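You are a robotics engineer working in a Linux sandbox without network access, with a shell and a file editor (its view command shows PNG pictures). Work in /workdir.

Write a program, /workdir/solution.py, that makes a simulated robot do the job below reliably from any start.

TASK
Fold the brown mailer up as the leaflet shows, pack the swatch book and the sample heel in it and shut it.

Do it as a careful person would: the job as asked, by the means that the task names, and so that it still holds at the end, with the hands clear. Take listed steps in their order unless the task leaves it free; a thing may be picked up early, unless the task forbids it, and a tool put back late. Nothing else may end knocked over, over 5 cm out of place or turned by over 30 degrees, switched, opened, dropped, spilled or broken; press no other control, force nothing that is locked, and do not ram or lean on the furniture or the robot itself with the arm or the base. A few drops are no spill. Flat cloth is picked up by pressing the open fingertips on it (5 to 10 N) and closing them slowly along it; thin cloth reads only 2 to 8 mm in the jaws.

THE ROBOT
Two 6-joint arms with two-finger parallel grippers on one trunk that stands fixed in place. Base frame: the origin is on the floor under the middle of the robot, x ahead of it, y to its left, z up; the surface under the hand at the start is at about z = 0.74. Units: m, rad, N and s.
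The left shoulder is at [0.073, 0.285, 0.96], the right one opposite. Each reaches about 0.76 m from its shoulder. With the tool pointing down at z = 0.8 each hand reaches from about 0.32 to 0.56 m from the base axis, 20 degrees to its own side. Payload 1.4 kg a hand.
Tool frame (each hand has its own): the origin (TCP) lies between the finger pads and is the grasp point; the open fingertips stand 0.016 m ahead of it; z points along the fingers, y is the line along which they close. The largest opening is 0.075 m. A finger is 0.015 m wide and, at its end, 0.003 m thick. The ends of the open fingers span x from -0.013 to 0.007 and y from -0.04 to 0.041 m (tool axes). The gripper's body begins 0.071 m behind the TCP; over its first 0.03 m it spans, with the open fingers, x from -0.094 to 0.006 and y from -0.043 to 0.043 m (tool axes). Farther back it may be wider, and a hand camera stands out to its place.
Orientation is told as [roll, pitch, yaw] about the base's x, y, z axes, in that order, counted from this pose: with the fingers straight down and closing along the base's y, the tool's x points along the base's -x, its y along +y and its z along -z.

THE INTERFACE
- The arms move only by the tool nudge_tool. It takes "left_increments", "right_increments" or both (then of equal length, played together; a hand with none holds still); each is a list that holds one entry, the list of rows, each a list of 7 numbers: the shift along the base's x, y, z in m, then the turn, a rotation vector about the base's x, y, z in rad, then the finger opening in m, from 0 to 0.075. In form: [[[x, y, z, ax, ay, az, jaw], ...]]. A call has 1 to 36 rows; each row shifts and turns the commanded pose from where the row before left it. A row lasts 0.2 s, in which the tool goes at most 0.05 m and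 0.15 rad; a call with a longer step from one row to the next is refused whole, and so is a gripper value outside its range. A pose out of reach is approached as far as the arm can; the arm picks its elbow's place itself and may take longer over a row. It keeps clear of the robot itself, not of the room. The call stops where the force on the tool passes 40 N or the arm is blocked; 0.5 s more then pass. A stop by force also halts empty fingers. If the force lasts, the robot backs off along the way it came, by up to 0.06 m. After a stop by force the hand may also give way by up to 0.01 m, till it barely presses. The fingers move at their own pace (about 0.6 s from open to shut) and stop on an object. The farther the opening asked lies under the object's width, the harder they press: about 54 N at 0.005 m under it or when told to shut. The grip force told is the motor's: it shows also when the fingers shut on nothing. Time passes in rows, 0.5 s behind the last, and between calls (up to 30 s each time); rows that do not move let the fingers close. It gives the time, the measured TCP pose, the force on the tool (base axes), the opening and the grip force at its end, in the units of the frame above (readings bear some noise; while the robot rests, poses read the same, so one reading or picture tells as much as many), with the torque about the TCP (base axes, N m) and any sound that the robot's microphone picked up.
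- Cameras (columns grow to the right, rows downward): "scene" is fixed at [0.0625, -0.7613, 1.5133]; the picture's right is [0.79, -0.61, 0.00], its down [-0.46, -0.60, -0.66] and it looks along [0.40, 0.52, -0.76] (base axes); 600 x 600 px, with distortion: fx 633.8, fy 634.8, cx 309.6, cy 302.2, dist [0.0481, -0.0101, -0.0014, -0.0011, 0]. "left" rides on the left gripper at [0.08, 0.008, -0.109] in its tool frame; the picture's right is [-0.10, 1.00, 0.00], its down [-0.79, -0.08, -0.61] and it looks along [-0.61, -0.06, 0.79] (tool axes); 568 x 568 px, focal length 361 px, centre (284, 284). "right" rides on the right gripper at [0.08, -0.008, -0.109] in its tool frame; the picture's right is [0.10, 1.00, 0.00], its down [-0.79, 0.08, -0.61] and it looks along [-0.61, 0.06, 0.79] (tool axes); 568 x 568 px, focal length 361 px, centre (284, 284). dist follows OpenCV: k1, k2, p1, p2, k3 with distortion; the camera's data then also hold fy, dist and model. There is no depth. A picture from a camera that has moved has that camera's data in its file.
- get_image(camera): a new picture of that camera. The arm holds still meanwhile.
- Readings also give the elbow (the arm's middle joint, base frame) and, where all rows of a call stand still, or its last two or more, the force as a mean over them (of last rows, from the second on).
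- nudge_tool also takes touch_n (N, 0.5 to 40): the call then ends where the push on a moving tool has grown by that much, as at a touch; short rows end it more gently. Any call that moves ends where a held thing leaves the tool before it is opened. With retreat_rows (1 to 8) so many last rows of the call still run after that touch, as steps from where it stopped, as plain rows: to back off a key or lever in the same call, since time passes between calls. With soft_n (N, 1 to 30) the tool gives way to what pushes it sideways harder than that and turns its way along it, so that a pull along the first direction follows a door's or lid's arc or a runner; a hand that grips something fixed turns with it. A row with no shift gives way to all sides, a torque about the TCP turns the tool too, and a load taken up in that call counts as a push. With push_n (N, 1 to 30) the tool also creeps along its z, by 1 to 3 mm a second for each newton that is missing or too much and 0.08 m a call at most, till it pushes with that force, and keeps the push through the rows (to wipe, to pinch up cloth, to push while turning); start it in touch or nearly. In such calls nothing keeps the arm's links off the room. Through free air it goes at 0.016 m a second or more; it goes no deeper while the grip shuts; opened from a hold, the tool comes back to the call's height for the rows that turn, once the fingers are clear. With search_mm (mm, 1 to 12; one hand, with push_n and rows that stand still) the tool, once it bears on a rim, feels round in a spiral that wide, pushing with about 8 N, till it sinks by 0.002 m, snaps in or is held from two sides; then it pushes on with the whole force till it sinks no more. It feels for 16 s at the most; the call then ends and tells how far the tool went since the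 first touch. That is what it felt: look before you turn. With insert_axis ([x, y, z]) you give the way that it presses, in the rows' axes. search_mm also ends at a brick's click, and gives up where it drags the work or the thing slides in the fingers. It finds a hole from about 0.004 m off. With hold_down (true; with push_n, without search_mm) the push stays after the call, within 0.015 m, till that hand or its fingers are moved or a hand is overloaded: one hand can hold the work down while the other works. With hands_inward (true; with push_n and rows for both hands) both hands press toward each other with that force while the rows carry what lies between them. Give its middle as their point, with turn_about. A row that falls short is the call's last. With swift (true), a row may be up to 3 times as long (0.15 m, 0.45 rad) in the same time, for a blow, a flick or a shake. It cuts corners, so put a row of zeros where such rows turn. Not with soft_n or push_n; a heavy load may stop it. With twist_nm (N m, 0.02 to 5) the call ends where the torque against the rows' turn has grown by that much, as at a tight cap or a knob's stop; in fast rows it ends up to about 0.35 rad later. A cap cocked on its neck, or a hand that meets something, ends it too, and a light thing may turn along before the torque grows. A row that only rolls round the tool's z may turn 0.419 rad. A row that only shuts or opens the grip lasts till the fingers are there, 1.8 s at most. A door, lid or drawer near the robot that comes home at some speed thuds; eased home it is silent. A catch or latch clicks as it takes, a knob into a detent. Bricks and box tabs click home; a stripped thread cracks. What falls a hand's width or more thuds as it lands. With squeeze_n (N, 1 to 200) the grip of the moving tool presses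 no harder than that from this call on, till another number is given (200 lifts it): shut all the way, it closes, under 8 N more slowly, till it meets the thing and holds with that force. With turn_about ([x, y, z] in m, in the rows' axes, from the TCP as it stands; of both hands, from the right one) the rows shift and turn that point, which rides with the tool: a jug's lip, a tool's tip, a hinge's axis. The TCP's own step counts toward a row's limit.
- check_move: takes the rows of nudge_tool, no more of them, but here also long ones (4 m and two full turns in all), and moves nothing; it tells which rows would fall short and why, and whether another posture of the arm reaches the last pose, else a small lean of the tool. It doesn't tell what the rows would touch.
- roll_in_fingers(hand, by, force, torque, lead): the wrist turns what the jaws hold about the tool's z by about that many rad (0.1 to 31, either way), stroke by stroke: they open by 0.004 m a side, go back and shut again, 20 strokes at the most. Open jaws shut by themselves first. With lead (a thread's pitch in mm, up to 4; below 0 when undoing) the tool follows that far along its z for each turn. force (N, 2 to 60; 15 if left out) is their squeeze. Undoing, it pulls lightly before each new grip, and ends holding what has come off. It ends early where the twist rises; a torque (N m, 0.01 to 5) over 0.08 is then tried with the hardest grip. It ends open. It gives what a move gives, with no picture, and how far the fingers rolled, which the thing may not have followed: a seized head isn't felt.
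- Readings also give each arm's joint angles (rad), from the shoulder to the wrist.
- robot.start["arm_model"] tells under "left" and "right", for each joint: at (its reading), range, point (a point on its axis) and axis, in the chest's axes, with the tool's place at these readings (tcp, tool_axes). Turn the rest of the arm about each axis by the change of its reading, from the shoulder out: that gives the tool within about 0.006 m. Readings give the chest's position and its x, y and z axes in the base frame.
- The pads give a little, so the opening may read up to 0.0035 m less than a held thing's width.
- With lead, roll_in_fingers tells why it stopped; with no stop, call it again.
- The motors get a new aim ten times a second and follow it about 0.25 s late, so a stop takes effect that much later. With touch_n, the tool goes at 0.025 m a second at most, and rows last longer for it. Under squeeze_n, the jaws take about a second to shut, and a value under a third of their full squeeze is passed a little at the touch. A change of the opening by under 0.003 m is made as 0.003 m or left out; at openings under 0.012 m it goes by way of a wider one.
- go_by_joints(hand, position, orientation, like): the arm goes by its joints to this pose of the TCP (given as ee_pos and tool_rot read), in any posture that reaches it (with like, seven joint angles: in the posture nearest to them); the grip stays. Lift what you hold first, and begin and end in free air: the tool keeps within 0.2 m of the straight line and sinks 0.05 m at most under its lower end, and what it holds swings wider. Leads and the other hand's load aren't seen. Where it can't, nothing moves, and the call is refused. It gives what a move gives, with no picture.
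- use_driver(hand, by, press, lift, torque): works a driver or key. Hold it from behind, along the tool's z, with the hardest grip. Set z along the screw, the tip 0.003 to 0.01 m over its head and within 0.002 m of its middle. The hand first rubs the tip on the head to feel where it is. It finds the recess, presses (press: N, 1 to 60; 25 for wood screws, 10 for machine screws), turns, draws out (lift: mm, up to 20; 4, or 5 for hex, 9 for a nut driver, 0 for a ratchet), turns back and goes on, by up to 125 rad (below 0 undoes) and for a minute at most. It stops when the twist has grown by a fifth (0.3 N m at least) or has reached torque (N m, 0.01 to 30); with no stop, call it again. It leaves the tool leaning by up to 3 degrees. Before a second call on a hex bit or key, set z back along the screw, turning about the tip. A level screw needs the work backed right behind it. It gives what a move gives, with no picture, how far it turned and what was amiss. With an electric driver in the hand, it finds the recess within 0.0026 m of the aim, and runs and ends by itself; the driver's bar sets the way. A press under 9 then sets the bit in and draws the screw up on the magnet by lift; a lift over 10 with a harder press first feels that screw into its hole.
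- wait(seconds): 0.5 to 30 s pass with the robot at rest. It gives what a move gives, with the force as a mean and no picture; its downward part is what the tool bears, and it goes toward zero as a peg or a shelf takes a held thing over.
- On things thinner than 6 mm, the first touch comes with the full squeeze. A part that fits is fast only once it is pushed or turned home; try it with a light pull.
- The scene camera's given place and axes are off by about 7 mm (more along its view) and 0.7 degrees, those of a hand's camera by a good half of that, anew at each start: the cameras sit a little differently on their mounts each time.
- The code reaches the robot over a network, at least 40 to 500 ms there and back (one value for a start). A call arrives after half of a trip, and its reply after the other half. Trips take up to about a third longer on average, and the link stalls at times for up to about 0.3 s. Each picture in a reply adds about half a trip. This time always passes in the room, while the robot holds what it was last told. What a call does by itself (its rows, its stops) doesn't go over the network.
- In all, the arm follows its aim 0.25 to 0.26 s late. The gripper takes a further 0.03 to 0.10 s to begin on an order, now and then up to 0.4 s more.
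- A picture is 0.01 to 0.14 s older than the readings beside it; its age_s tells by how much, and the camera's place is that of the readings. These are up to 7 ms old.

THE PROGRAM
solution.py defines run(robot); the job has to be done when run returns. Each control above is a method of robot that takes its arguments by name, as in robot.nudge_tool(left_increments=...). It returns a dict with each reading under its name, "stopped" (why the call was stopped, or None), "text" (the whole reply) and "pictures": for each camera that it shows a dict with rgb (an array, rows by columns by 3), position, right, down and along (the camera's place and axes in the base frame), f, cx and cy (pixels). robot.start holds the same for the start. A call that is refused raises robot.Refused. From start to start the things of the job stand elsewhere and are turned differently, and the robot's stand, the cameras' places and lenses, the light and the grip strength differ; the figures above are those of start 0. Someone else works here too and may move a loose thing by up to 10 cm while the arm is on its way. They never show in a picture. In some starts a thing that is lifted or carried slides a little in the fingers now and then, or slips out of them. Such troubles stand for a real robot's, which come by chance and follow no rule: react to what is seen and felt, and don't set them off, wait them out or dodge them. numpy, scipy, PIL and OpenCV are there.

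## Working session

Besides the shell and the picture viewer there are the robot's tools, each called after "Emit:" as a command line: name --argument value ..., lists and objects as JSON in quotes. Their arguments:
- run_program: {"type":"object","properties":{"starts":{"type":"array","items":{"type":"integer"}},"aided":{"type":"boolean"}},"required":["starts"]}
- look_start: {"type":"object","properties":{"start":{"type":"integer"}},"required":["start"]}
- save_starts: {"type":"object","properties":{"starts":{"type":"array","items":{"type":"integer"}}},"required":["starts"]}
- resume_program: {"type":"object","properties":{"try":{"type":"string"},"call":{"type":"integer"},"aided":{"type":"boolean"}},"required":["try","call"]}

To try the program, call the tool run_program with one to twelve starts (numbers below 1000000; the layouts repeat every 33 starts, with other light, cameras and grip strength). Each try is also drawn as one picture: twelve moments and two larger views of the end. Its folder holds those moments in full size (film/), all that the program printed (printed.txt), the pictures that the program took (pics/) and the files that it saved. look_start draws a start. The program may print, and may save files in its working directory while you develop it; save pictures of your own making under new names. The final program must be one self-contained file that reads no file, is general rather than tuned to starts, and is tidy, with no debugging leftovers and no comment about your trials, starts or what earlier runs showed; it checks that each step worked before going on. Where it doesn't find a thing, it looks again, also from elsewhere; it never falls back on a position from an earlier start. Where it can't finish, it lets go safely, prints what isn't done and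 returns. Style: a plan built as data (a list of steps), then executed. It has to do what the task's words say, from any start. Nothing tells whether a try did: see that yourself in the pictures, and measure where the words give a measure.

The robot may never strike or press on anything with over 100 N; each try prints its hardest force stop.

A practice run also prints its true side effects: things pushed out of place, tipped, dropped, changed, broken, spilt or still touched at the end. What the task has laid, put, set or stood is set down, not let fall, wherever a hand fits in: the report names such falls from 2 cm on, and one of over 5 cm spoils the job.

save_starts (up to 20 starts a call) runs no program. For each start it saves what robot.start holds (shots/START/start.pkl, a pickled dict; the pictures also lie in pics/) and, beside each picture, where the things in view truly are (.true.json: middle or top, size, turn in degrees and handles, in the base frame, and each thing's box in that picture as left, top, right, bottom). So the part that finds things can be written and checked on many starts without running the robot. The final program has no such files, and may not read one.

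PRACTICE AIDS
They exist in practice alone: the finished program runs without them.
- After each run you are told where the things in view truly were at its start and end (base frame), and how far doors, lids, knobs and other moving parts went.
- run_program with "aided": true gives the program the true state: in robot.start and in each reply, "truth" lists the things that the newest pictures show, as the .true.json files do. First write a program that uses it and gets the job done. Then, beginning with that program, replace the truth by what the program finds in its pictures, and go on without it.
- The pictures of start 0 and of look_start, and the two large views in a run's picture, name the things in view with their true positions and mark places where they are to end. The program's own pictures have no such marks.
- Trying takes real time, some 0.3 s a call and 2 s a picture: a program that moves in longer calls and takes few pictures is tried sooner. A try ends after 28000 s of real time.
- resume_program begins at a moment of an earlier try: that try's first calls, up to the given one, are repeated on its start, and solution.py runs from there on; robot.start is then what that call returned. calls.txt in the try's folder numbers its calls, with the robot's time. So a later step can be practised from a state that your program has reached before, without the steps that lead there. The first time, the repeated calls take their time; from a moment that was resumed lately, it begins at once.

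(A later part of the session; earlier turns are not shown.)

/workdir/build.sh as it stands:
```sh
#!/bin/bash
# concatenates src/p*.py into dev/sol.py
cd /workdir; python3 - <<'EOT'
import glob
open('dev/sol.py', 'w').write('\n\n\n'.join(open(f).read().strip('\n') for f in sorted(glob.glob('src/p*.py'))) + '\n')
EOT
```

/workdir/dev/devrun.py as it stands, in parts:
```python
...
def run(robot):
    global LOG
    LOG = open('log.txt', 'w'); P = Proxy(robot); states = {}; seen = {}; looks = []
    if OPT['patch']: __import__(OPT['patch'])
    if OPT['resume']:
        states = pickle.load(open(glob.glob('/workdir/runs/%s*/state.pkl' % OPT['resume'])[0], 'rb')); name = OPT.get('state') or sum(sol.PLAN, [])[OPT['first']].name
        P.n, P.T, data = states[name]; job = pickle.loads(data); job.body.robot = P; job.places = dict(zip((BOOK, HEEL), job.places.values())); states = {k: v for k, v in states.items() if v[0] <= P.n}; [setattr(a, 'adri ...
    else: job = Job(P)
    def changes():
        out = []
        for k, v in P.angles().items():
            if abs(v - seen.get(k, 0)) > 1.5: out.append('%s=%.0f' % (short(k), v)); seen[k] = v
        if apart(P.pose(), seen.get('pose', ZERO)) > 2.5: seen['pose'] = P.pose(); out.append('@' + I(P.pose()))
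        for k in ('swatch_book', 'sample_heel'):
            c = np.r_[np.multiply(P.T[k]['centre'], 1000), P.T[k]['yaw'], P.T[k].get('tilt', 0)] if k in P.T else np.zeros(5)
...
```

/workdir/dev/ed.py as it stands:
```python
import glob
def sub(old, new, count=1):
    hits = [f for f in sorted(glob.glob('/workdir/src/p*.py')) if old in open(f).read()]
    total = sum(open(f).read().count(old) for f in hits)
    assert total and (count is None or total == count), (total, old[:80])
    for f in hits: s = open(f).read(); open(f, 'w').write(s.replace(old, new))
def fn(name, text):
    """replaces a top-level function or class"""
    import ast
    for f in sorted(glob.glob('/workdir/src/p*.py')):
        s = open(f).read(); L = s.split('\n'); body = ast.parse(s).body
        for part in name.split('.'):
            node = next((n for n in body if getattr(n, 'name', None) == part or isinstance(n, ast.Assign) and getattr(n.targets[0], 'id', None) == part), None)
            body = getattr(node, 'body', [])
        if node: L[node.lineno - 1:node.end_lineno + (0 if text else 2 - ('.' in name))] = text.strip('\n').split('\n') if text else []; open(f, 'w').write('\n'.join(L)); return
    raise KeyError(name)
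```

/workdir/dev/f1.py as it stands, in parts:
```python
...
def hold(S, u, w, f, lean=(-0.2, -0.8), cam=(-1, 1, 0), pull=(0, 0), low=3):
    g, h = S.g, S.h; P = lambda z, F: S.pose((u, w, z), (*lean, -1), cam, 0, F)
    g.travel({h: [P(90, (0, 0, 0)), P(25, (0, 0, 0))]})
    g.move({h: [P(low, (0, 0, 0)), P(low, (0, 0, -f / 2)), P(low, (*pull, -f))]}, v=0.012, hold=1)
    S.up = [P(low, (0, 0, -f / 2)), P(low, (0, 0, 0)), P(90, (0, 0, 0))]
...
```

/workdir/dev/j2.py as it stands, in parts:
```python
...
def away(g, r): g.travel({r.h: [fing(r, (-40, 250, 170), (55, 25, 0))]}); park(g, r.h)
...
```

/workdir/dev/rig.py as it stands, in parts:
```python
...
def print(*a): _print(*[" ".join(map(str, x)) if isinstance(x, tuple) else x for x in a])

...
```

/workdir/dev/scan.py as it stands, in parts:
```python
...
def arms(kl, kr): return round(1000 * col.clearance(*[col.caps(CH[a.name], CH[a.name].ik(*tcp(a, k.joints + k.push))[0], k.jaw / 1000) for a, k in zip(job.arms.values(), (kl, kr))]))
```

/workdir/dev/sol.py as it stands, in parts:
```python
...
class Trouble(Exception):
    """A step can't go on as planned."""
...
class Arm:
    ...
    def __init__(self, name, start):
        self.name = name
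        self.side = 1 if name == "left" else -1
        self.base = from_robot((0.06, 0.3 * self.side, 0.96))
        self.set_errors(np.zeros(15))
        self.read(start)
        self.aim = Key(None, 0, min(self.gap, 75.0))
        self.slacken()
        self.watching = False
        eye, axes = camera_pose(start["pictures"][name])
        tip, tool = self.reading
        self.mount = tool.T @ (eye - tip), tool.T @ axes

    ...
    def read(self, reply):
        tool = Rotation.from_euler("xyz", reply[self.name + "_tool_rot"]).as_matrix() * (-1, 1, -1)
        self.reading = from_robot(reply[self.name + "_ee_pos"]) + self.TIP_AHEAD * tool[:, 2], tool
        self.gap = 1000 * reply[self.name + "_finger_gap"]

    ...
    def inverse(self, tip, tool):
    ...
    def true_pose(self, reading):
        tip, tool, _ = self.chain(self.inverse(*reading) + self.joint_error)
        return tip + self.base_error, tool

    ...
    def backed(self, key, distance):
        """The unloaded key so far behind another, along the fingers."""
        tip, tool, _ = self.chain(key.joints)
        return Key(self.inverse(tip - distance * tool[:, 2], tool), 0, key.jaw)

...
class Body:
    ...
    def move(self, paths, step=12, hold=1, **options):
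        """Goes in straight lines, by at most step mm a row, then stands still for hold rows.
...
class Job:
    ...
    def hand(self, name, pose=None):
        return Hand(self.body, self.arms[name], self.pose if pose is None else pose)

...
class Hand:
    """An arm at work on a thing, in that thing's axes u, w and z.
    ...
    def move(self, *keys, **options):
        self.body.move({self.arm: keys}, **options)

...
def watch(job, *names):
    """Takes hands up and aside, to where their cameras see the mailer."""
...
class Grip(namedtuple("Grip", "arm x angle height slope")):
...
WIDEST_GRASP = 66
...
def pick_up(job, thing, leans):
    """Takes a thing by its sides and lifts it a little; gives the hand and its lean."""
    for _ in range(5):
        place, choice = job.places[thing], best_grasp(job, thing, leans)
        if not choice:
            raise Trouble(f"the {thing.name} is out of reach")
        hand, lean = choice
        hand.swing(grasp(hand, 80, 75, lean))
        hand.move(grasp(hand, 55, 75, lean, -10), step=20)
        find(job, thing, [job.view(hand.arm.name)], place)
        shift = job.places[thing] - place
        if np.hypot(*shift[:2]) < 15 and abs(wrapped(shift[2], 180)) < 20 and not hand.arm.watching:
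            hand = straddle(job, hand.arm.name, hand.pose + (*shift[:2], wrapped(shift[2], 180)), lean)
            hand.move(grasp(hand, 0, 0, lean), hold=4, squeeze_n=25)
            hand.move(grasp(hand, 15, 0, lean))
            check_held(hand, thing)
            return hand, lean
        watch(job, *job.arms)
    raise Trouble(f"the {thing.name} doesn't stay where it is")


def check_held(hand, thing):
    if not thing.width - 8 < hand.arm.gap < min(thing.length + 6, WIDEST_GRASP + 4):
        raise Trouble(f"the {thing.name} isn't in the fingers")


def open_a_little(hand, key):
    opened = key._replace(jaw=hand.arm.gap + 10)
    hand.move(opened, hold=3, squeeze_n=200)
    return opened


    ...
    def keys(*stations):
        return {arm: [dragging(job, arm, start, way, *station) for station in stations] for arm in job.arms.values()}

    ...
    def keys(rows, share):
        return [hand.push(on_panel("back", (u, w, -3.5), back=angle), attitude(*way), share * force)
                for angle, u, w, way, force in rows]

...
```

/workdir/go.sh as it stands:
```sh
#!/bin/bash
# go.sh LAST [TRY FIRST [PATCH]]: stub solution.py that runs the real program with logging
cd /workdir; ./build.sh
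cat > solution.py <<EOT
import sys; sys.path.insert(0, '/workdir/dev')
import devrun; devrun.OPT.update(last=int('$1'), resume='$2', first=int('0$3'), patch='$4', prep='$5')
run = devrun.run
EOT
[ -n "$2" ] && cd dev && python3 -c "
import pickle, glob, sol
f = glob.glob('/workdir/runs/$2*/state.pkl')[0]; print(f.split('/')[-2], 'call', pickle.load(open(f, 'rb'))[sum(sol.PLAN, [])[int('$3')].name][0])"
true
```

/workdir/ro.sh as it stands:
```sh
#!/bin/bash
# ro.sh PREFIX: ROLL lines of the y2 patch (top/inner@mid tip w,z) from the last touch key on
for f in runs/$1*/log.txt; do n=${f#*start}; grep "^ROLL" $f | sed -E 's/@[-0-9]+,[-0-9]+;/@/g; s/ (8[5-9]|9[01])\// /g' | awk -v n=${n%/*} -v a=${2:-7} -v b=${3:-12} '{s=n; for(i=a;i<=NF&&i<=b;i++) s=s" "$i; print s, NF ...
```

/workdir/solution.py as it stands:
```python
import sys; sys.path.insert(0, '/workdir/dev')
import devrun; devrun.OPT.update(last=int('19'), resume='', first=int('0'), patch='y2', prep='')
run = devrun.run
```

```bash
cd /workdir; mkdir -p src_122; cp src/*.py src_122/; cp solution_112.py solution.py; ./ro.sh 122 7 12; grep -h "^ROLL" runs/122_start21/log.txt | tail -1 | sed -E 's/@[-0-9]+,[-0-9]+;/@/g; s/ (8[5-9]|9[01])\// /g' | cut -c150-700; for f in 122_start106 121_start143 121_start31; do grep -B4 -A3 "passed its limit" runs/$f/log.txt | cut -c1-125; done
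```

```text
106 12/29@106,67 18/35@103,65 29/37@101,61 82/32@104,49 94/38@105,44 97/49@105,43 20
106 9/24@106,68 17/33@102,66 46/36@97,60 91/27@99,50 98/34@102,46 98/49@102,45 20
109 9/25@107,67 14/32@103,65 32/39@99,59 48/40@100,54 98/32@104,45 98/48@103,44 20
109 10/25@107,67 15/32@102,65 36/37@98,60 92/26@101,48 98/31@104,47 98/46@103,46 20
151 12/24@105,67 18/30@101,65 33/34@99,59 58/32@101,53 97/30@103,47 99/38@104,47 20
151 9/21@107,66 13/26@104,65 27/33@99,61 51/33@99,54 98/29@104,48 98/35@105,50 20
200 10/26@107,66 14/32@104,64 32/39@100,59 57/41@101,52 98/34@104,45 98/46@104,44 20
200 11/23@105,67 18/30@102,66 45/33@98,59 95/23@99,49 99/32@100,46 99/48@101,43 20
201 8/28@107,67 15/36@103,64 24/42@101,61 36/45@102,56 98/32@105,45 98/48@105,44 20
201 7/21@107,67 15/27@103,65 36/31@98,60 61/33@99,54 98/30@104,49 98/35@104,50 20
21 10/24@107,66 17/32@103,64 37/33@99,58 94/24@102,47 99/31@103,44 99/47@102,42 20
21 8/18@110,62 11/18@109,61 28/18@106,58 13/17@115,65 16/18@106,66 18/19@105,66 26
31 10/24@109,64 14/27@106,63 21/35@104,60 78/36@104,49 85/36@107,49 90/37@109,52 20
31 11/14@110,63 17/14@108,61 34/16@105,59 98/15@101,51 99/23@103,50 99/31@102,50 20
7 10/26@107,67 14/30@105,65 34/38@101,59 48/39@102,54 71/38@104,52 71/52@103,54 20
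7 10/19@108,67 18/25@105,66 57/26@98,58 97/21@100,50 98/30@103,49 98/39@103,48 20
105,65 31/28@99,61 51/29@96,56 98/28@96,41 98/36@100,44 98/50@101,42 98/54@99,41 97/50@86,13 69/107@99,17 71/108@100,17 71/108@106,11 91/88@107,9 90/88@90,96 90/88@233,147
 #336 roll_side_wall:50 l[26,89,13 e-10,5,1 g42.7] li=51
 #337 roll_side_wall:51 l[28,98,14 e-8,-1,2 g19.7] lt=78 li=90 @459,5,0
 #338 roll_side_wall:56 l[29,103,16 e-7,3,4 g8.5] lo=90 lt=70 li=110
 #339 roll_side_wall:57 l[23,109,9 e-13,9,-3 g8.5] Fl-9,-2,31=32 
  STOP stopped in row 2 (left hand): the force on the tool passed its limit at 50 N (the readings are from after the stop); t
  HEARD click, click
 #340 roll_side_wall:58 l[30,101,14 e-6,1,2 g18.8] lt=94 li=86
 #341 roll_side_wall:62 l[-37,96,84 e-7,5,-11 g29.5] back=88
 #385 roll_side_wall:44 r[26,85,14 e-10,1,2 g42.6] ri=50
 #386 roll_side_wall:45 r[27,95,15 e-9,-4,3 g19.8] rt=79 ri=90
 #387 roll_side_wall:50 r[27,99,17 e-9,-1,5 g8.6] rt=70 ri=110 ro=90
 #388 roll_side_wall:51 r[21,105,7 e-15,5,-5 g8.6 r2,4,1] Fr-7,-2,30=31 
  STOP stopped in row 2 (right hand): the force on the tool passed its limit at 49 N (the readings are from after the stop); 
  HEARD click, click
 #389 roll_side_wall:52 r[30,95,17 e-6,-5,5 g18.7] rt=94 ri=85 @464,7,3
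 #390 roll_side_wall:56 r[-38,98,81 e-8,7,-14 g29.9] 
 #391 roll_side_wall:44 r[29,85,14 e-7,1,2 g43.7] ro=89 ri=51
 #392 roll_side_wall:45 r[31,96,16 e-5,-3,4 g18.1] rt=77 ri=93 @470,2,2
 #393 roll_side_wall:50 r[31,100,17 e-5,0,5 g8.5] rt=72 ri=108
 #394 roll_side_wall:51 r[24,106,6 e-12,6,-6 g8.5] Fr-2,-4,29=29 
  STOP stopped in row 2 (right hand): the force on the tool passed its limit at 42 N (the readings are from after the stop); 
  HEARD click, click
 #395 roll_side_wall:52 r[34,96,17 e-2,-3,5 g17.8] rt=93 ri=86
 #396 roll_side_wall:56 r[-40,98,80 e-10,7,-15 g30.0] 
```

```bash
cd /workdir; for f in runs/{101,102,107,108,121,122}*/log.txt; do grep "MISS" $f | awk '{print $2}' | sort -n | uniq -c | awk '{printf "%sx%s\n",$2,$1}'; done | sort -n | uniq -c | tr '\n' ';'; ls -d runs/{101,102,107,108,121,122}* | wc -l; for s in 106 7 200 109 31; do awk '/^== 4/{c++} /^== 5/{c=0} c' runs/122_start$s/log.txt | grep "pry_up:1[3-5]\|LOOK.*rw" | sed -E 's/^ #[0-9]+ (pry_up:[0-9]+|LOOK[0-9]+ d[-0-9,]+) //; s/r\[[-0-9]+,([-0-9]+,[-0-9]+) [^]]*\]/\1/; s/F[lr][-0-9,]+=[0-9]+//' | tr '\n' '|' | cut -c1-330; echo; done
```

```text
      1 0x1;      1 0x4;      1 0x6;      1 1x1;      1 1x3;      2 1x6;      1 3x1;     21 4x1;      1 6x1;      1 6x3;      2 7x1;      1 7x2;      2 16x1;      1 19x2;      3 20x1;50
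143,12 rw=13|140,20 rw=22|86,35 rw=7|rw=8(7) |143,15 rw=24|137,26 rw=38|125,37 rw=57|rw=30(30) |

143,12 rw=14|139,21 rw=23|137,27 rw=31|109,38 rw=16|rw=15(16) |128,27 rw=53|94,36 rw=94|rw=51(52) |

143,8 rw=8|140,19 rw=20|88,29 rw=5|rw=6(5) |143,13 rw=18|140,21 rw=28|135,30 rw=39|123,41 rw=56|rw=29(29) |

143,11 rw=10|141,17 rw=17|139,24 rw=26|133,34 rw=39|127,40 rw=49|rw=19(20) |

142,10 rw=11|138,21 rw=24|134,30 rw=35|126,40 rw=48|rw=23(23) |
```

```bash
cd /workdir; python3 - <<'EOT'
import sys; sys.path.insert(0,'dev')
from ed import *
fn('let_go', '''
def let_go(job):
    """Sets down what the hands carry, eases them off whatever they touch and takes them away."""
    for arm in sorted(job.arms.values(), key=lambda arm: job.hold is not None and arm.name == job.hold.arm):
        if arm.watching:
            continue
        if arm.gap > arm.aim.jaw + 25:
            tip, tool = arm.true_pose(arm.reading)
            with suppress(Trouble):
                job.body.move({arm: [arm.key(tip + (7 - tip[2]) * Z, tool)]}, step=8, hold=2)
        here = Key(arm.inverse(*arm.reading), 0, arm.aim.jaw)
        opened = here._replace(jaw=arm.gap + 20 * (arm.gap > 1))
        for key in (here, opened, arm.backed(opened, 70), arm.backed(opened, 140)):
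            with suppress(Trouble):
                job.body.move({arm: [key]}, step=15, hold=2, squeeze_n=200)
        with suppress(Trouble):
            watch(job, arm.name)
    job.hold = None
''')
EOT
sed -n 76,313p src/p2.py | grep -n '#\|"""' | cut -c1-140; sed -n 1,60p src/p3.py | grep -n '#\|"""' | cut -c1-140; grep -n "^BOOK\|^HEEL" -A1 src/p2.py | cut -c1-140
```

```text
8:# -------------------------------------------------------------------------------------- vision
25:    """The convex area that the solid parts of a mask span."""
33:    """A picture sorted by colour, with the outline of the card against the green table."""
79:        """Which points of a grid lie in front of that colour."""
84:        """How much card and how much table show where panels with these corners would."""
91:        """Pairs seen outline points with samples on the model's silhouette."""
114:# bare is the share of the fitted mailer in whose place the views show table.
119:    """Fits the mailer's pose, its creases and the cameras to the outlines that the views show.
123:    """
156:    """Fits the mailer near a pose; the unsure creases may be at any angle."""
168:    """The pose with the highest score within spans of a guess, sought in ever finer steps."""
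178:    """The pose within reach and turn of a guess at which the mailer best covers the card seen."""
184:    """A flat thing to pack, given by half of its outline; it has its colour at these levels."""
207:    """The poses in the room's cells at which a view shows something like a thing, each with its likeness.
210:    """
236:    """The pose at which the views show a thing; the farther from the expected one, the more plainly they have to."""
1:# ------------------------------------------------------------------------------------- looking
8:    """Corrects a view by the flat blank; gives the weights that its shift and turn deserve."""
16:    """Fits each arm's errors to its views of the flat blank; gives the blank's pose and the misfits."""
39:    """The body and what it has seen of the mailer, the things to pack and the table."""
276:BOOK = Thing("swatch book", "white", [Thing.HEIGHT], [(-50, 22), (50, 22)])
277:HEEL = Thing("sample heel", "orange", [2, Thing.HEIGHT],
278-             [(-32, 3), (-29, 12), (-23, 20), (-12, 26), (0, 28), (32, 26.5)])
```

```bash
cd /workdir; python3 - <<'EOT'
import sys; sys.path.insert(0,'dev')
from ed import *
sub('''        if arm.gap > arm.aim.jaw + 25:
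            tip, tool = arm.true_pose(arm.reading)
''', '''        if arm.carrying:
            arm.carrying = False
            tip, tool = arm.true_pose(arm.reading)
''')
sub('''        self.watching = False
        eye, axes''', '''        self.watching = self.carrying = False
        eye, axes''')
fn('check_held', '''
def check_held(hand, thing):
    hand.arm.carrying = thing.width - 8 < hand.arm.gap < min(thing.length + 6, WIDEST_GRASP + 4)
    if not hand.arm.carrying:
        raise Trouble(f"the {thing.name} isn't in the fingers")
''')
sub('''    opened = key._replace(jaw=hand.arm.gap + 10)
''', '''    opened, hand.arm.carrying = key._replace(jaw=hand.arm.gap + 10), False
''')
EOT
sed -i "s/\[setattr(a, 'adrift', getattr(a, 'adrift', False)) for a in job.arms.values()\]/[setattr(a, n, getattr(a, n, False)) for a in job.arms.values() for n in ('adrift', 'carrying')]/" dev/devrun.py
cat > dev/y3.py <<'EOT'
"""patch: one Trouble while each thing is carried high"""
import sol, devrun, inspect
from sol import *
_move, done = Hand.move, set()
def move(h, *keys, **o):
    f = inspect.stack(0)[1]
    if f.function == 'pack' and len(keys) == 3 and h.arm.name not in done:
        done.add(h.arm.name); _move(h, keys[0], **o); raise Trouble('test')
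    _move(h, *keys, **o)
Hand.move = move
EOT
./go.sh 99 122_start201 20 y3; python3 -m pyflakes dev/sol.py 2>&1 | head -3
```

```text
122_start201 call 376
python3.13: No module named pyflakes
```

Emit:
resume_program --try "122_start201" --call 376 --aided true

```text
start 201: the program ran to its end; ended at 1238 s after 267 calls; force stops 0; side effects: none; picture: runs/123_start201/film.png
truly, at the start (base frame, m): brown mailer middle [0.474, -0.089, 0.741], turned -140.0 degrees; swatch book middle [0.393, 0.251, 0.748], turned 42.0 degrees; brown mailer inside top [0.476, -0.092, 0.743], turned -140.0 degrees; sample heel middle [0.45, -0.433, 0.748], turned -14.0 degrees; brown mailer right wall top middle [0.343, -0.198, 0.741], turned to 0.0 degrees (shut 90.0, open 0.0); brown mailer right inner wall middle [0.317, -0.22, 0.741], turned to 0.0 degrees (shut 90.0, open 0.0); brown mailer right outer wall middle [0.37, -0.176, 0.741], turned to 0.0 degrees (shut 90.0, open 0.0); brown mailer front wall middle [0.413, -0.016, 0.741], turned to 0.0 degrees (shut 90.0, open 0.0); brown mailer right front ear middle [0.315, -0.1, 0.741], turned to -0.0 degrees (shut 90.0, open 0.0); brown mailer right back ear middle [0.436, -0.244, 0.741], turned to 0.0 degrees (shut 90.0, open 0.0); brown mailer left front ear middle [0.512, 0.065, 0.741], turned to -0.0 degrees (shut 90.0, open 0.0); brown mailer back wall middle [0.535, -0.163, 0.741], turned to -0.0 degrees (shut 90.0, open 0.0); brown mailer right lid wing middle [0.507, -0.31, 0.741], turned to 0.0 degrees (shut 90.0, open 0.0); brown mailer left outer wall middle [0.577, -0.003, 0.741], turned to 0.0 degrees (shut 90.0, open 0.0); brown mailer lid middle [0.595, -0.235, 0.741],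 turned to 0.0 degrees (shut 90.0, open 0.0); brown mailer left wall top middle [0.604, 0.02, 0.741], turned to 0.0 degrees (shut 90.0, open 0.0)
truly, at the end (base frame, m): brown mailer right wall top middle [0.417, -0.106, 0.804], turned to 90.9 degrees (shut 90.0, open 0.0); brown mailer left wall top middle [0.417, 0.094, 0.804], turned to 91.3 degrees (shut 90.0, open 0.0); brown mailer right outer wall middle [0.417, -0.11, 0.773], turned to 89.6 degrees (shut 90.0, open 0.0); brown mailer right lid wing middle [0.417, -0.098, 0.779], turned to 89.1 degrees (shut 90.0, open 0.0); brown mailer left outer wall middle [0.417, 0.097, 0.773], turned to 89.6 degrees (shut 90.0, open 0.0); brown mailer left lid wing middle [0.417, 0.086, 0.779], turned to 89.1 degrees (shut 90.0, open 0.0); brown mailer left inner wall middle [0.417, 0.09, 0.773], turned to 88.1 degrees (shut 90.0, open 0.0); brown mailer lid middle [0.417, -0.006, 0.802], turned to 90.9 degrees (shut 90.0, open 0.0); brown mailer front wall middle [0.353, -0.006, 0.773], turned to 89.2 degrees (shut 90.0, open 0.0); brown mailer back wall middle [0.48, -0.006, 0.773], turned to 91.2 degrees (shut 90.0, open 0.0); orange t-shirt middle [0.683, 0.393, 0.784], its own corners (two of the hem, then the upper outer ends) [[0.675, 0.487, 0.744], [0.702, 0.383, 0.742], [0.554, 0.474, 0.752], [0.742, 0.462, 0.741]], the middle of its top edge [0.651, 0.283, 0.744], 12% lying open
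truly, parts that move: brown mailer right wall top turns from 90 (shut) to 0 (open) degrees: 0 at the start, 0 to 98.6 on the way, 90.9 at the end; brown mailer right inner wall turns from 90 (shut) to 0 (open) degrees: 0 at the start, 0 to 108.9 on the way, 88.5 at the end; brown mailer right outer wall turns from 90 (shut) to 0 (open) degrees: 0 at the start, 0 to 90.4 on the way, 89.6 at the end; brown mailer front wall turns from 90 (shut) to 0 (open) degrees: 0 at the start, 0 to 136.5 on the way, 89.2 at the end; brown mailer right front ear turns from 90 (shut) to 0 (open) degrees: -0 at the start, -3.9 to 155.7 on the way, 89.6 at the end; brown mailer right back ear turns from 90 (shut) to 0 (open) degrees: 0 at the start, -64.2 to 152.6 on the way, 89.6 at the end; brown mailer left front ear turns from 90 (shut) to 0 (open) degrees: -0 at the start, -3.9 to 157.5 on the way, 89.6 at the end; brown mailer back wall turns from 90 (shut) to 0 (open) degrees: -0 at the start, -0.3 to 157.9 on the way, 91.2 at the end
  TROUBLE test
  MISS 20 pack the sample heel
  TROUBLE test
  MISS 21 pack the swatch book
  STOP stopped in row 3 (right hand): the held thing left the tool; the commanded pose is now the measured one
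DONE
END #643 back=91 flap=89 front=89 lbe=90 lfe=90 li=88 lo=90 lt=91 lw=89 lid=91 rbe=90 rfe=90 ri=88 ro=90 rt=91 rw=89
```

```bash
cd /workdir; ./build.sh; cp dev/sol.py solution.py; cp dev/sol.py solution_124.py; mkdir -p src_124; cp src/*.py src_124/; awk 'length>120' solution.py; grep -n "open(\|pickle\|truth\|print(" solution.py; python3 -c "
import ast,re
s=open('solution.py').read(); t=ast.parse(s)
names=[n.name for n in ast.walk(t) if isinstance(n,(ast.FunctionDef,ast.ClassDef))]+[x.id for n in t.body if isinstance(n,ast.Assign) for x in n.targets if isinstance(x,ast.Name)]
print([n for n in names if len(re.findall(r'\b'+n+r'\b',s))<2])"; wc -l solution.py
```

```text
1634:            print(f"Could not {step.name}: {problem}.")
1635:            print("Not done:", "; ".join(later.name for later in steps[steps.index(step):]))
1637:    print("The mailer is folded, packed and shut.")
['run']
1637 solution.py
```

Emit:
run_program --starts '[154,155,156,157,158,159,160,161,162,163,164,165]'

```text
start 154: the program ran to its end; ended at 1117 s after 572 calls; force stops 1, the hardest at 42 N; side effects: none; picture: runs/124_start154/film.png
truly, at the start (base frame, m): brown mailer middle [0.313, -0.087, 0.741], turned -93.0 degrees; swatch book middle [0.416, 0.223, 0.748], turned -33.0 degrees; brown mailer inside top [0.317, -0.087, 0.743], turned -93.0 degrees; sample heel middle [0.395, -0.458, 0.748], turned -21.0 degrees; brown mailer left front ear middle [0.226, 0.047, 0.741], turned to -0.0 degrees (shut 90.0, open 0.0); brown mailer left outer wall middle [0.32, 0.048, 0.741], turned to 0.0 degrees (shut 90.0, open 0.0); brown mailer left wall top middle [0.322, 0.082, 0.741], turned to 0.0 degrees (shut 90.0, open 0.0); brown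 mailer left inner wall middle [0.324, 0.117, 0.741], turned to 0.0 degrees (shut 90.0, open 0.0); brown mailer front wall middle [0.218, -0.082, 0.741], turned to 0.0 degrees (shut 90.0, open 0.0); brown mailer left back ear middle [0.414, 0.036, 0.741], turned to 0.0 degrees (shut 90.0, open 0.0); brown mailer back wall middle [0.408, -0.093, 0.741], turned to -0.0 degrees (shut 90.0, open 0.0); brown mailer left lid wing middle [0.51, 0.017, 0.741], turned to 0.0 degrees (shut 90.0, open 0.0); brown mailer right front ear middle [0.211, -0.21, 0.741], turned to 0.0 degrees (shut 90.0, open 0.0); brown mailer right outer wall middle [0.305, -0.222, 0.741], turned to 0.0 degrees (shut 90.0, open 0.0); brown mailer lid middle [0.502, -0.098, 0.741], turned to -0.0 degrees (shut 90.0, open 0.0); brown mailer right back ear middle [0.399, -0.221, 0.741], turned to 0.0 degrees (shut 90.0, open 0.0)
truly, at the end (base frame, m): brown mailer right wall top middle [0.416, -0.104, 0.804], turned to 91.0 degrees (shut 90.0, open 0.0); brown mailer left wall top middle [0.416, 0.096, 0.804], turned to 92.3 degrees (shut 90.0, open 0.0); brown mailer right outer wall middle [0.416, -0.108, 0.773], turned to 89.6 degrees (shut 90.0, open 0.0); brown mailer right lid wing middle [0.416, -0.097, 0.779], turned to 89.1 degrees (shut 90.0, open 0.0); brown mailer left outer wall middle [0.416, 0.099, 0.773], turned to 89.6 degrees (shut 90.0, open 0.0); brown mailer left lid wing middle [0.416, 0.088, 0.779], turned to 89.0 degrees (shut 90.0, open 0.0); brown mailer left inner wall middle [0.416, 0.092, 0.773], turned to 87.1 degrees (shut 90.0, open 0.0); brown mailer lid middle [0.416, -0.004, 0.802], turned to 90.9 degrees (shut 90.0, open 0.0); brown mailer front wall middle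 [0.352, -0.004, 0.773], turned to 89.2 degrees (shut 90.0, open 0.0); brown mailer tuck flap middle [0.355, -0.004, 0.772], turned to 88.7 degrees (shut 90.0, open 0.0); brown mailer back wall middle [0.479, -0.004, 0.773], turned to 91.2 degrees (shut 90.0, open 0.0); orange t-shirt middle [0.633, 0.393, 0.784], its own corners (two of the hem, then the upper outer ends) [[0.625, 0.487, 0.744], [0.652, 0.383, 0.742], [0.504, 0.474, 0.752], [0.692, 0.462, 0.741]], the middle of its top edge [0.601, 0.283, 0.744], 12% lying open
truly, parts that move: brown mailer left front ear turns from 90 (shut) to 0 (open) degrees: -0 at the start, -3.3 to 161.2 on the way, 89.6 at the end; brown mailer left outer wall turns from 90 (shut) to 0 (open) degrees: 0 at the start, 0 to 90.5 on the way, 89.6 at the end; brown mailer left wall top turns from 90 (shut) to 0 (open) degrees: 0 at the start, 0 to 98.8 on the way, 92.3 at the end; brown mailer left inner wall turns from 90 (shut) to 0 (open) degrees: 0 at the start, 0 to 106.4 on the way, 87.1 at the end; brown mailer front wall turns from 90 (shut) to 0 (open) degrees: 0 at the start, 0 to 136.2 on the way, 89.2 at the end; brown mailer left back ear turns from 90 (shut) to 0 (open) degrees: 0 at the start, -65.8 to 142.6 on the way, 89.6 at the end; brown mailer back wall turns from 90 (shut) to 0 (open) degrees: -0 at the start, -0.3 to 158.3 on the way, 91.2 at the end; brown mailer left lid wing turns from 90 (shut) to 0 (open) degrees: 0 at the start, 0 to 139.6 on the way, 89 at the end
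The mailer is folded, packed and shut.

start 155: the program ran to its end; ended at 1106 s after 603 calls; force stops 0; side effects: none; picture: runs/124_start155/film.png
truly, at the start (base frame, m): brown mailer middle [0.294, -0.025, 0.741], turned -78.0 degrees; swatch book middle [0.347, 0.318, 0.748], turned 147.0 degrees; brown mailer inside top [0.297, -0.024, 0.743], turned -78.0 degrees; sample heel middle [0.297, -0.39, 0.748], turned -9.0 degrees; brown mailer right wall top middle [0.328, -0.191, 0.741], turned to 0.0 degrees (shut 90.0, open 0.0); brown mailer right outer wall middle [0.321, -0.157, 0.741], turned to 0.0 degrees (shut 90.0, open 0.0); brown mailer right inner wall middle [0.335, -0.224, 0.741], turned to 0.0 degrees (shut 90.0, open 0.0); brown mailer left outer wall middle [0.266, 0.108, 0.741], turned to 0.0 degrees (shut 90.0, open 0.0); brown mailer left back ear middle [0.359, 0.121, 0.741], turned to 0.0 degrees (shut 90.0, open 0.0); brown mailer left wall top middle [0.259, 0.142, 0.741], turned to 0.0 degrees (shut 90.0, open 0.0); brown mailer right back ear middle [0.412, -0.131, 0.741], turned to 0.0 degrees (shut 90.0, open 0.0); brown mailer left inner wall middle [0.252, 0.175, 0.741], turned to 0.0 degrees (shut 90.0, open 0.0); brown mailer right front ear middle [0.228, -0.17, 0.741], turned to -0.0 degrees (shut 90.0, open 0.0); brown mailer left front ear middle [0.175, 0.082, 0.741], turned to -0.0 degrees (shut 90.0, open 0.0); brown mailer back wall middle [0.387, -0.005, 0.741], turned to -0.0 degrees (shut 90.0, open 0.0); brown mailer left lid wing middle [0.457, 0.128, 0.741], turned to 0.0 degrees (shut 90.0, open 0.0)
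truly, at the end (base frame, m): brown mailer right wall top middle [0.424, -0.102, 0.804], turned to 90.7 degrees (shut 90.0, open 0.0); brown mailer left wall top middle [0.425, 0.099, 0.804], turned to 92.0 degrees (shut 90.0, open 0.0); brown mailer right outer wall middle [0.424, -0.105, 0.773], turned to 89.6 degrees (shut 90.0, open 0.0); brown mailer right lid wing middle [0.424, -0.094, 0.779], turned to 89.1 degrees (shut 90.0, open 0.0); brown mailer left outer wall middle [0.425, 0.102, 0.773], turned to 89.6 degrees (shut 90.0, open 0.0); brown mailer left lid wing middle [0.424, 0.091, 0.779], turned to 89.0 degrees (shut 90.0, open 0.0); brown mailer left inner wall middle [0.425, 0.095, 0.773], turned to 87.4 degrees (shut 90.0, open 0.0); brown mailer lid middle [0.425, -0.002, 0.802], turned to 90.9 degrees (shut 90.0, open 0.0); brown mailer front wall middle [0.36, -0.002, 0.773], turned to 89.2 degrees (shut 90.0, open 0.0); brown mailer back wall middle [0.488, -0.002, 0.773], turned to 91.2 degrees (shut 90.0, open 0.0); orange t-shirt middle [0.583, 0.443, 0.784], its own corners (two of the hem, then the upper outer ends) [[0.575, 0.537, 0.744], [0.602, 0.433, 0.742], [0.454, 0.524, 0.752], [0.642, 0.512, 0.741]], the middle of its top edge [0.551, 0.333, 0.744], 12% lying open; red cloth middle [0.532, -0.527, 0.762], its own corners [[0.52, -0.541, 0.741], [0.622, -0.518, 0.741], [0.434, -0.544, 0.759], [0.426, -0.546, 0.742]], 19% lying open; mailer leaflet middle [0.78, -0.082, 0.873], turned -78.0 degrees
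truly, parts that move: brown mailer right wall top turns from 90 (shut) to 0 (open) degrees: 0 at the start, 0 to 99 on the way, 90.7 at the end; brown mailer right outer wall turns from 90 (shut) to 0 (open) degrees: 0 at the start, 0 to 90.5 on the way, 89.6 at the end; brown mailer right inner wall turns from 90 (shut) to 0 (open) degrees: 0 at the start, 0 to 110.6 on the way, 88.7 at the end; brown mailer left outer wall turns from 90 (shut) to 0 (open) degrees: 0 at the start, 0 to 90.6 on the way, 89.6 at the end; brown mailer left back ear turns from 90 (shut) to 0 (open) degrees: 0 at the start, -52.1 to 148.3 on the way, 89.6 at the end; brown mailer left wall top turns from 90 (shut) to 0 (open) degrees: 0 at the start, 0 to 98.3 on the way, 92 at the end; brown mailer right back ear turns from 90 (shut) to 0 (open) degrees: 0 at the start, -52.1 to 150.3 on the way, 89.6 at the end; brown mailer left inner wall turns from 90 (shut) to 0 (open) degrees: 0 at the start, 0 to 107.1 on the way, 87.4 at the end
The mailer is folded, packed and shut.

start 156: the program ran to its end; ended at 1376 s after 608 calls; force stops 0; side effects: none; picture: runs/124_start156/film.png
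truly, at the start (base frame, m): brown mailer middle [0.406, -0.052, 0.741], turned -75.0 degrees; swatch book middle [0.421, 0.248, 0.748], turned -48.0 degrees; brown mailer inside top [0.41, -0.051, 0.743], turned -75.0 degrees; sample heel middle [0.419, -0.439, 0.748], turned 22.0 degrees; brown mailer left front ear middle [0.281, 0.047, 0.741], turned to -0.0 degrees (shut 90.0, open 0.0); brown mailer right front ear middle [0.349, -0.201, 0.741], turned to -0.0 degrees (shut 90.0, open 0.0); brown mailer left outer wall middle [0.37, 0.078, 0.741], turned to 0.0 degrees (shut 90.0, open 0.0); brown mailer right outer wall middle [0.442, -0.182, 0.741], turned to 0.0 degrees (shut 90.0, open 0.0); brown mailer right wall top middle [0.451, -0.216, 0.741], turned to 0.0 degrees (shut 90.0, open 0.0); brown mailer left wall top middle [0.361, 0.112, 0.741], turned to 0.0 degrees (shut 90.0, open 0.0); brown mailer front wall middle [0.314, -0.077, 0.741], turned to 0.0 degrees (shut 90.0, open 0.0); brown mailer right inner wall middle [0.46, -0.249, 0.741], turned to 0.0 degrees (shut 90.0, open 0.0); brown mailer left inner wall middle [0.352, 0.145, 0.741], turned to 0.0 degrees (shut 90.0, open 0.0); brown mailer right back ear middle [0.531, -0.151, 0.741], turned to 0.0 degrees (shut 90.0, open 0.0); brown mailer left back ear middle [0.462, 0.097, 0.741], turned to 0.0 degrees (shut 90.0, open 0.0); brown mailer back wall middle [0.498, -0.027, 0.741], turned to -0.0 degrees (shut 90.0, open 0.0)
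truly, at the end (base frame, m): brown mailer right wall top middle [0.418, -0.106, 0.804], turned to 91.8 degrees (shut 90.0, open 0.0); brown mailer left wall top middle [0.419, 0.094, 0.804], turned to 92.5 degrees (shut 90.0, open 0.0); brown mailer right outer wall middle [0.418, -0.11, 0.773], turned to 89.6 degrees (shut 90.0, open 0.0); brown mailer right lid wing middle [0.418, -0.099, 0.779], turned to 89.0 degrees (shut 90.0, open 0.0); brown mailer left outer wall middle [0.419, 0.097, 0.773], turned to 89.6 degrees (shut 90.0, open 0.0); brown mailer left lid wing middle [0.419, 0.086, 0.779], turned to 89.0 degrees (shut 90.0, open 0.0); brown mailer left inner wall middle [0.419, 0.09, 0.773], turned to 86.8 degrees (shut 90.0, open 0.0); brown mailer lid middle [0.419, -0.006, 0.802], turned to 90.9 degrees (shut 90.0, open 0.0); brown mailer front wall middle [0.354, -0.006, 0.773], turned to 89.2 degrees (shut 90.0, open 0.0); brown mailer tuck flap middle [0.357, -0.006, 0.772], turned to 88.7 degrees (shut 90.0, open 0.0); brown mailer back wall middle [0.482, -0.006, 0.773], turned to 91.2 degrees (shut 90.0, open 0.0); orange t-shirt middle [0.683, 0.393, 0.784], its own corners (two of the hem, then the upper outer ends) [[0.675, 0.487, 0.744], [0.702, 0.383, 0.742], [0.554, 0.474, 0.752], [0.742, 0.462, 0.741]], the middle of its top edge [0.651, 0.283, 0.744], 12% lying open
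truly, parts that move: brown mailer left front ear turns from 90 (shut) to 0 (open) degrees: -0 at the start, -2.8 to 159 on the way, 89.6 at the end; brown mailer right front ear turns from 90 (shut) to 0 (open) degrees: -0 at the start, -2.8 to 162.6 on the way, 89.6 at the end; brown mailer left outer wall turns from 90 (shut) to 0 (open) degrees: 0 at the start, -0.1 to 90.5 on the way, 89.6 at the end; brown mailer right outer wall turns from 90 (shut) to 0 (open) degrees: 0 at the start, 0 to 90.5 on the way, 89.6 at the end; brown mailer right wall top turns from 90 (shut) to 0 (open) degrees: 0 at the start, 0 to 98.3 on the way, 91.8 at the end; brown mailer left wall top turns from 90 (shut) to 0 (open) degrees: 0 at the start, 0 to 98.3 on the way, 92.5 at the end; brown mailer front wall turns from 90 (shut) to 0 (open) degrees: 0 at the start, 0 to 135.9 on the way, 89.2 at the end; brown mailer right inner wall turns from 90 (shut) to 0 (open) degrees: 0 at the start, 0 to 108.2 on the way, 87.5 at the end
The mailer is folded, packed and shut.

start 157: the program ran to its end; ended at 1190 s after 601 calls; force stops 0; side effects: none; picture: runs/124_start157/film.png
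truly, at the start (base frame, m): brown mailer middle [0.437, -0.134, 0.741], turned -46.0 degrees; swatch book middle [0.361, 0.195, 0.748], turned -44.0 degrees; brown mailer inside top [0.44, -0.132, 0.743], turned -46.0 degrees; sample heel middle [0.364, -0.488, 0.748], turned 17.0 degrees; brown mailer front wall middle [0.368, -0.2, 0.741], turned to 0.0 degrees (shut 90.0, open 0.0); brown mailer left inner wall middle [0.297, 0.014, 0.741], turned to 0.0 degrees (shut 90.0, open 0.0); brown mailer left wall top middle [0.32, -0.011, 0.741], turned to 0.0 degrees (shut 90.0, open 0.0); brown mailer right front ear middle [0.458, -0.292, 0.741], turned to -0.0 degrees (shut 90.0, open 0.0); brown mailer left outer wall middle [0.344, -0.036, 0.741], turned to 0.0 degrees (shut 90.0, open 0.0); brown mailer left front ear middle [0.28, -0.106, 0.741], turned to -0.0 degrees (shut 90.0, open 0.0); brown mailer left back ear middle [0.417, 0.024, 0.741], turned to 0.0 degrees (shut 90.0, open 0.0); brown mailer right outer wall middle [0.53, -0.232, 0.741], turned to 0.0 degrees (shut 90.0, open 0.0); brown mailer right wall top middle [0.554, -0.257, 0.741], turned to 0.0 degrees (shut 90.0, open 0.0); brown mailer left lid wing middle [0.496, 0.081, 0.741], turned to 0.0 degrees (shut 90.0, open 0.0); brown mailer right inner wall middle [0.578, -0.282, 0.741], turned to 0.0 degrees (shut 90.0, open 0.0); brown mailer back wall middle [0.507, -0.068, 0.741], turned to -0.0 degrees (shut 90.0, open 0.0)
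truly, at the end (base frame, m): brown mailer right wall top middle [0.424, -0.1, 0.804], turned to 91.9 degrees (shut 90.0, open 0.0); brown mailer left wall top middle [0.423, 0.1, 0.804], turned to 90.8 degrees (shut 90.0, open 0.0); brown mailer right outer wall middle [0.424, -0.104, 0.773], turned to 89.6 degrees (shut 90.0, open 0.0); brown mailer right lid wing middle [0.424, -0.092, 0.779], turned to 89.0 degrees (shut 90.0, open 0.0); brown mailer right inner wall middle [0.424, -0.096, 0.773], turned to 87.5 degrees (shut 90.0, open 0.0); brown mailer left outer wall middle [0.423, 0.104, 0.773], turned to 89.6 degrees (shut 90.0, open 0.0); brown mailer left lid wing middle [0.423, 0.092, 0.779], turned to 89.1 degrees (shut 90.0, open 0.0); brown mailer lid middle [0.424, 0.0, 0.802], turned to 90.9 degrees (shut 90.0, open 0.0); brown mailer front wall middle [0.359, 0.0, 0.773], turned to 89.2 degrees (shut 90.0, open 0.0); brown mailer tuck flap middle [0.362, 0.0, 0.772], turned to 88.7 degrees (shut 90.0, open 0.0); brown mailer back wall middle [0.487, 0.0, 0.773], turned to 91.2 degrees (shut 90.0, open 0.0); orange t-shirt middle [0.683, 0.343, 0.784], its own corners (two of the hem, then the upper outer ends) [[0.675, 0.437, 0.744], [0.702, 0.333, 0.742], [0.554, 0.424, 0.752], [0.742, 0.412, 0.741]], the middle of its top edge [0.651, 0.233, 0.744], 12% lying open
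truly, parts that move: brown mailer front wall turns from 90 (shut) to 0 (open) degrees: 0 at the start, 0 to 136.8 on the way, 89.2 at the end; brown mailer left inner wall turns from 90 (shut) to 0 (open) degrees: 0 at the start, 0 to 103.5 on the way, 88.5 at the end; brown mailer left wall top turns from 90 (shut) to 0 (open) degrees: 0 at the start, 0 to 98.3 on the way, 90.8 at the end; brown mailer right front ear turns from 90 (shut) to 0 (open) degrees: -0 at the start, -4.3 to 164 on the way, 89.6 at the end; brown mailer left outer wall turns from 90 (shut) to 0 (open) degrees: 0 at the start, 0 to 90.5 on the way, 89.6 at the end; brown mailer left front ear turns from 90 (shut) to 0 (open) degrees: -0 at the start, -4.3 to 156.4 on the way, 89.6 at the end; brown mailer left back ear turns from 90 (shut) to 0 (open) degrees: 0 at the start, -58.9 to 146.4 on the way, 89.6 at the end; brown mailer right outer wall turns from 90 (shut) to 0 (open) degrees: 0 at the start, 0 to 90.4 on the way, 89.6 at the end
The mailer is folded, packed and shut.

start 158: the program ran to its end; ended at 1107 s after 561 calls; force stops 0; side effects: none; picture: runs/124_start158/film.png
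truly, at the start (base frame, m): brown mailer middle [0.405, -0.121, 0.741], turned -103.0 degrees; swatch book middle [0.377, 0.263, 0.748], turned -160.0 degrees; brown mailer inside top [0.409, -0.122, 0.743], turned -103.0 degrees; sample heel middle [0.409, -0.469, 0.748], turned -8.0 degrees; brown mailer left front ear middle [0.341, 0.025, 0.741], turned to -0.0 degrees (shut 90.0, open 0.0); brown mailer front wall middle [0.312, -0.1, 0.741], turned to 0.0 degrees (shut 90.0, open 0.0); brown mailer left outer wall middle [0.434, 0.01, 0.741], turned to 0.0 degrees (shut 90.0, open 0.0); brown mailer left wall top middle [0.442, 0.044, 0.741], turned to 0.0 degrees (shut 90.0, open 0.0); brown mailer left inner wall middle [0.45, 0.078, 0.741], turned to 0.0 degrees (shut 90.0, open 0.0); brown mailer left back ear middle [0.525, -0.017, 0.741], turned to 0.0 degrees (shut 90.0, open 0.0); brown mailer right inner wall middle [0.36, -0.32, 0.741], turned to 0.0 degrees (shut 90.0, open 0.0); brown mailer right front ear middle [0.284, -0.226, 0.741], turned to -0.0 degrees (shut 90.0, open 0.0); brown mailer right wall top middle [0.367, -0.287, 0.741], turned to 0.0 degrees (shut 90.0, open 0.0); brown mailer back wall middle [0.498, -0.142, 0.741], turned to -0.0 degrees (shut 90.0, open 0.0); brown mailer right outer wall middle [0.375, -0.253, 0.741], turned to 0.0 degrees (shut 90.0, open 0.0); brown mailer left lid wing middle [0.616, -0.051, 0.741], turned to 0.0 degrees (shut 90.0, open 0.0)
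truly, at the end (base frame, m): brown mailer right wall top middle [0.428, -0.104, 0.804], turned to 90.6 degrees (shut 90.0, open 0.0); brown mailer left wall top middle [0.429, 0.096, 0.805], turned to 89.6 degrees (shut 90.0, open 0.0); brown mailer right outer wall middle [0.428, -0.108, 0.773], turned to 89.6 degrees (shut 90.0, open 0.0); brown mailer right lid wing middle [0.428, -0.096, 0.779], turned to 89.1 degrees (shut 90.0, open 0.0); brown mailer left outer wall middle [0.429, 0.099, 0.773], turned to 89.6 degrees (shut 90.0, open 0.0); brown mailer left lid wing middle [0.429, 0.088, 0.779], turned to 89.1 degrees (shut 90.0, open 0.0); brown mailer left inner wall middle [0.429, 0.092, 0.774], turned to 89.8 degrees (shut 90.0, open 0.0); brown mailer lid middle [0.429, -0.004, 0.802], turned to 90.9 degrees (shut 90.0, open 0.0); brown mailer front wall middle [0.364, -0.004, 0.773], turned to 89.2 degrees (shut 90.0, open 0.0); brown mailer back wall middle [0.492, -0.005, 0.773], turned to 91.2 degrees (shut 90.0, open 0.0); orange t-shirt middle [0.683, 0.393, 0.784], its own corners (two of the hem, then the upper outer ends) [[0.675, 0.487, 0.744], [0.702, 0.383, 0.742], [0.554, 0.474, 0.752], [0.742, 0.462, 0.741]], the middle of its top edge [0.651, 0.283, 0.744], 12% lying open
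truly, parts that move: brown mailer left front ear turns from 90 (shut) to 0 (open) degrees: -0 at the start, -2.1 to 152.1 on the way, 89.6 at the end; brown mailer front wall turns from 90 (shut) to 0 (open) degrees: 0 at the start, 0 to 135.4 on the way, 89.2 at the end; brown mailer left outer wall turns from 90 (shut) to 0 (open) degrees: 0 at the start, -0.1 to 90.4 on the way, 89.6 at the end; brown mailer left wall top turns from 90 (shut) to 0 (open) degrees: 0 at the start, 0 to 98.1 on the way, 89.6 at the end; brown mailer left inner wall turns from 90 (shut) to 0 (open) degrees: 0 at the start, 0 to 107.9 on the way, 89.8 at the end; brown mailer left back ear turns from 90 (shut) to 0 (open) degrees: 0 at the start, -58.2 to 141.8 on the way, 89.6 at the end; brown mailer right inner wall turns from 90 (shut) to 0 (open) degrees: 0 at the start, 0 to 104.9 on the way, 88.7 at the end; brown mailer right front ear turns from 90 (shut) to 0 (open) degrees: -0 at the start, -2.1 to 155.7 on the way, 89.6 at the end
The mailer is folded, packed and shut.

start 159: the program ran to its end; ended at 1237 s after 592 calls; force stops 0; side effects: none; picture: runs/124_start159/film.png
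truly, at the start (base frame, m): brown mailer middle [0.452, -0.101, 0.741], turned -118.0 degrees; swatch book middle [0.364, 0.273, 0.748], turned -179.0 degrees; brown mailer inside top [0.456, -0.103, 0.743], turned -118.0 degrees; sample heel middle [0.444, -0.441, 0.748], turned -8.0 degrees; brown mailer front wall middle [0.368, -0.057, 0.741], turned to 0.0 degrees (shut 90.0, open 0.0); brown mailer left front ear middle [0.428, 0.057, 0.741], turned to -0.0 degrees (shut 90.0, open 0.0); brown mailer right front ear middle [0.309, -0.171, 0.741], turned to -0.0 degrees (shut 90.0, open 0.0); brown mailer left outer wall middle [0.515, 0.019, 0.741], turned to 0.0 degrees (shut 90.0, open 0.0); brown mailer left wall top middle [0.531, 0.049, 0.741], turned to 0.0 degrees (shut 90.0, open 0.0); brown mailer left inner wall middle [0.547, 0.08, 0.741], turned to 0.0 degrees (shut 90.0, open 0.0); brown mailer right outer wall middle [0.389, -0.221, 0.741], turned to 0.0 degrees (shut 90.0, open 0.0); brown mailer right inner wall middle [0.357, -0.282, 0.741], turned to 0.0 degrees (shut 90.0, open 0.0); brown mailer right wall top middle [0.373, -0.251, 0.741], turned to 0.0 degrees (shut 90.0, open 0.0); brown mailer back wall middle [0.537, -0.145, 0.741], turned to -0.0 degrees (shut 90.0, open 0.0); brown mailer left back ear middle [0.595, -0.031, 0.741], turned to 0.0 degrees (shut 90.0, open 0.0); brown mailer right back ear middle [0.476, -0.259, 0.741], turned to 0.0 degrees (shut 90.0, open 0.0)
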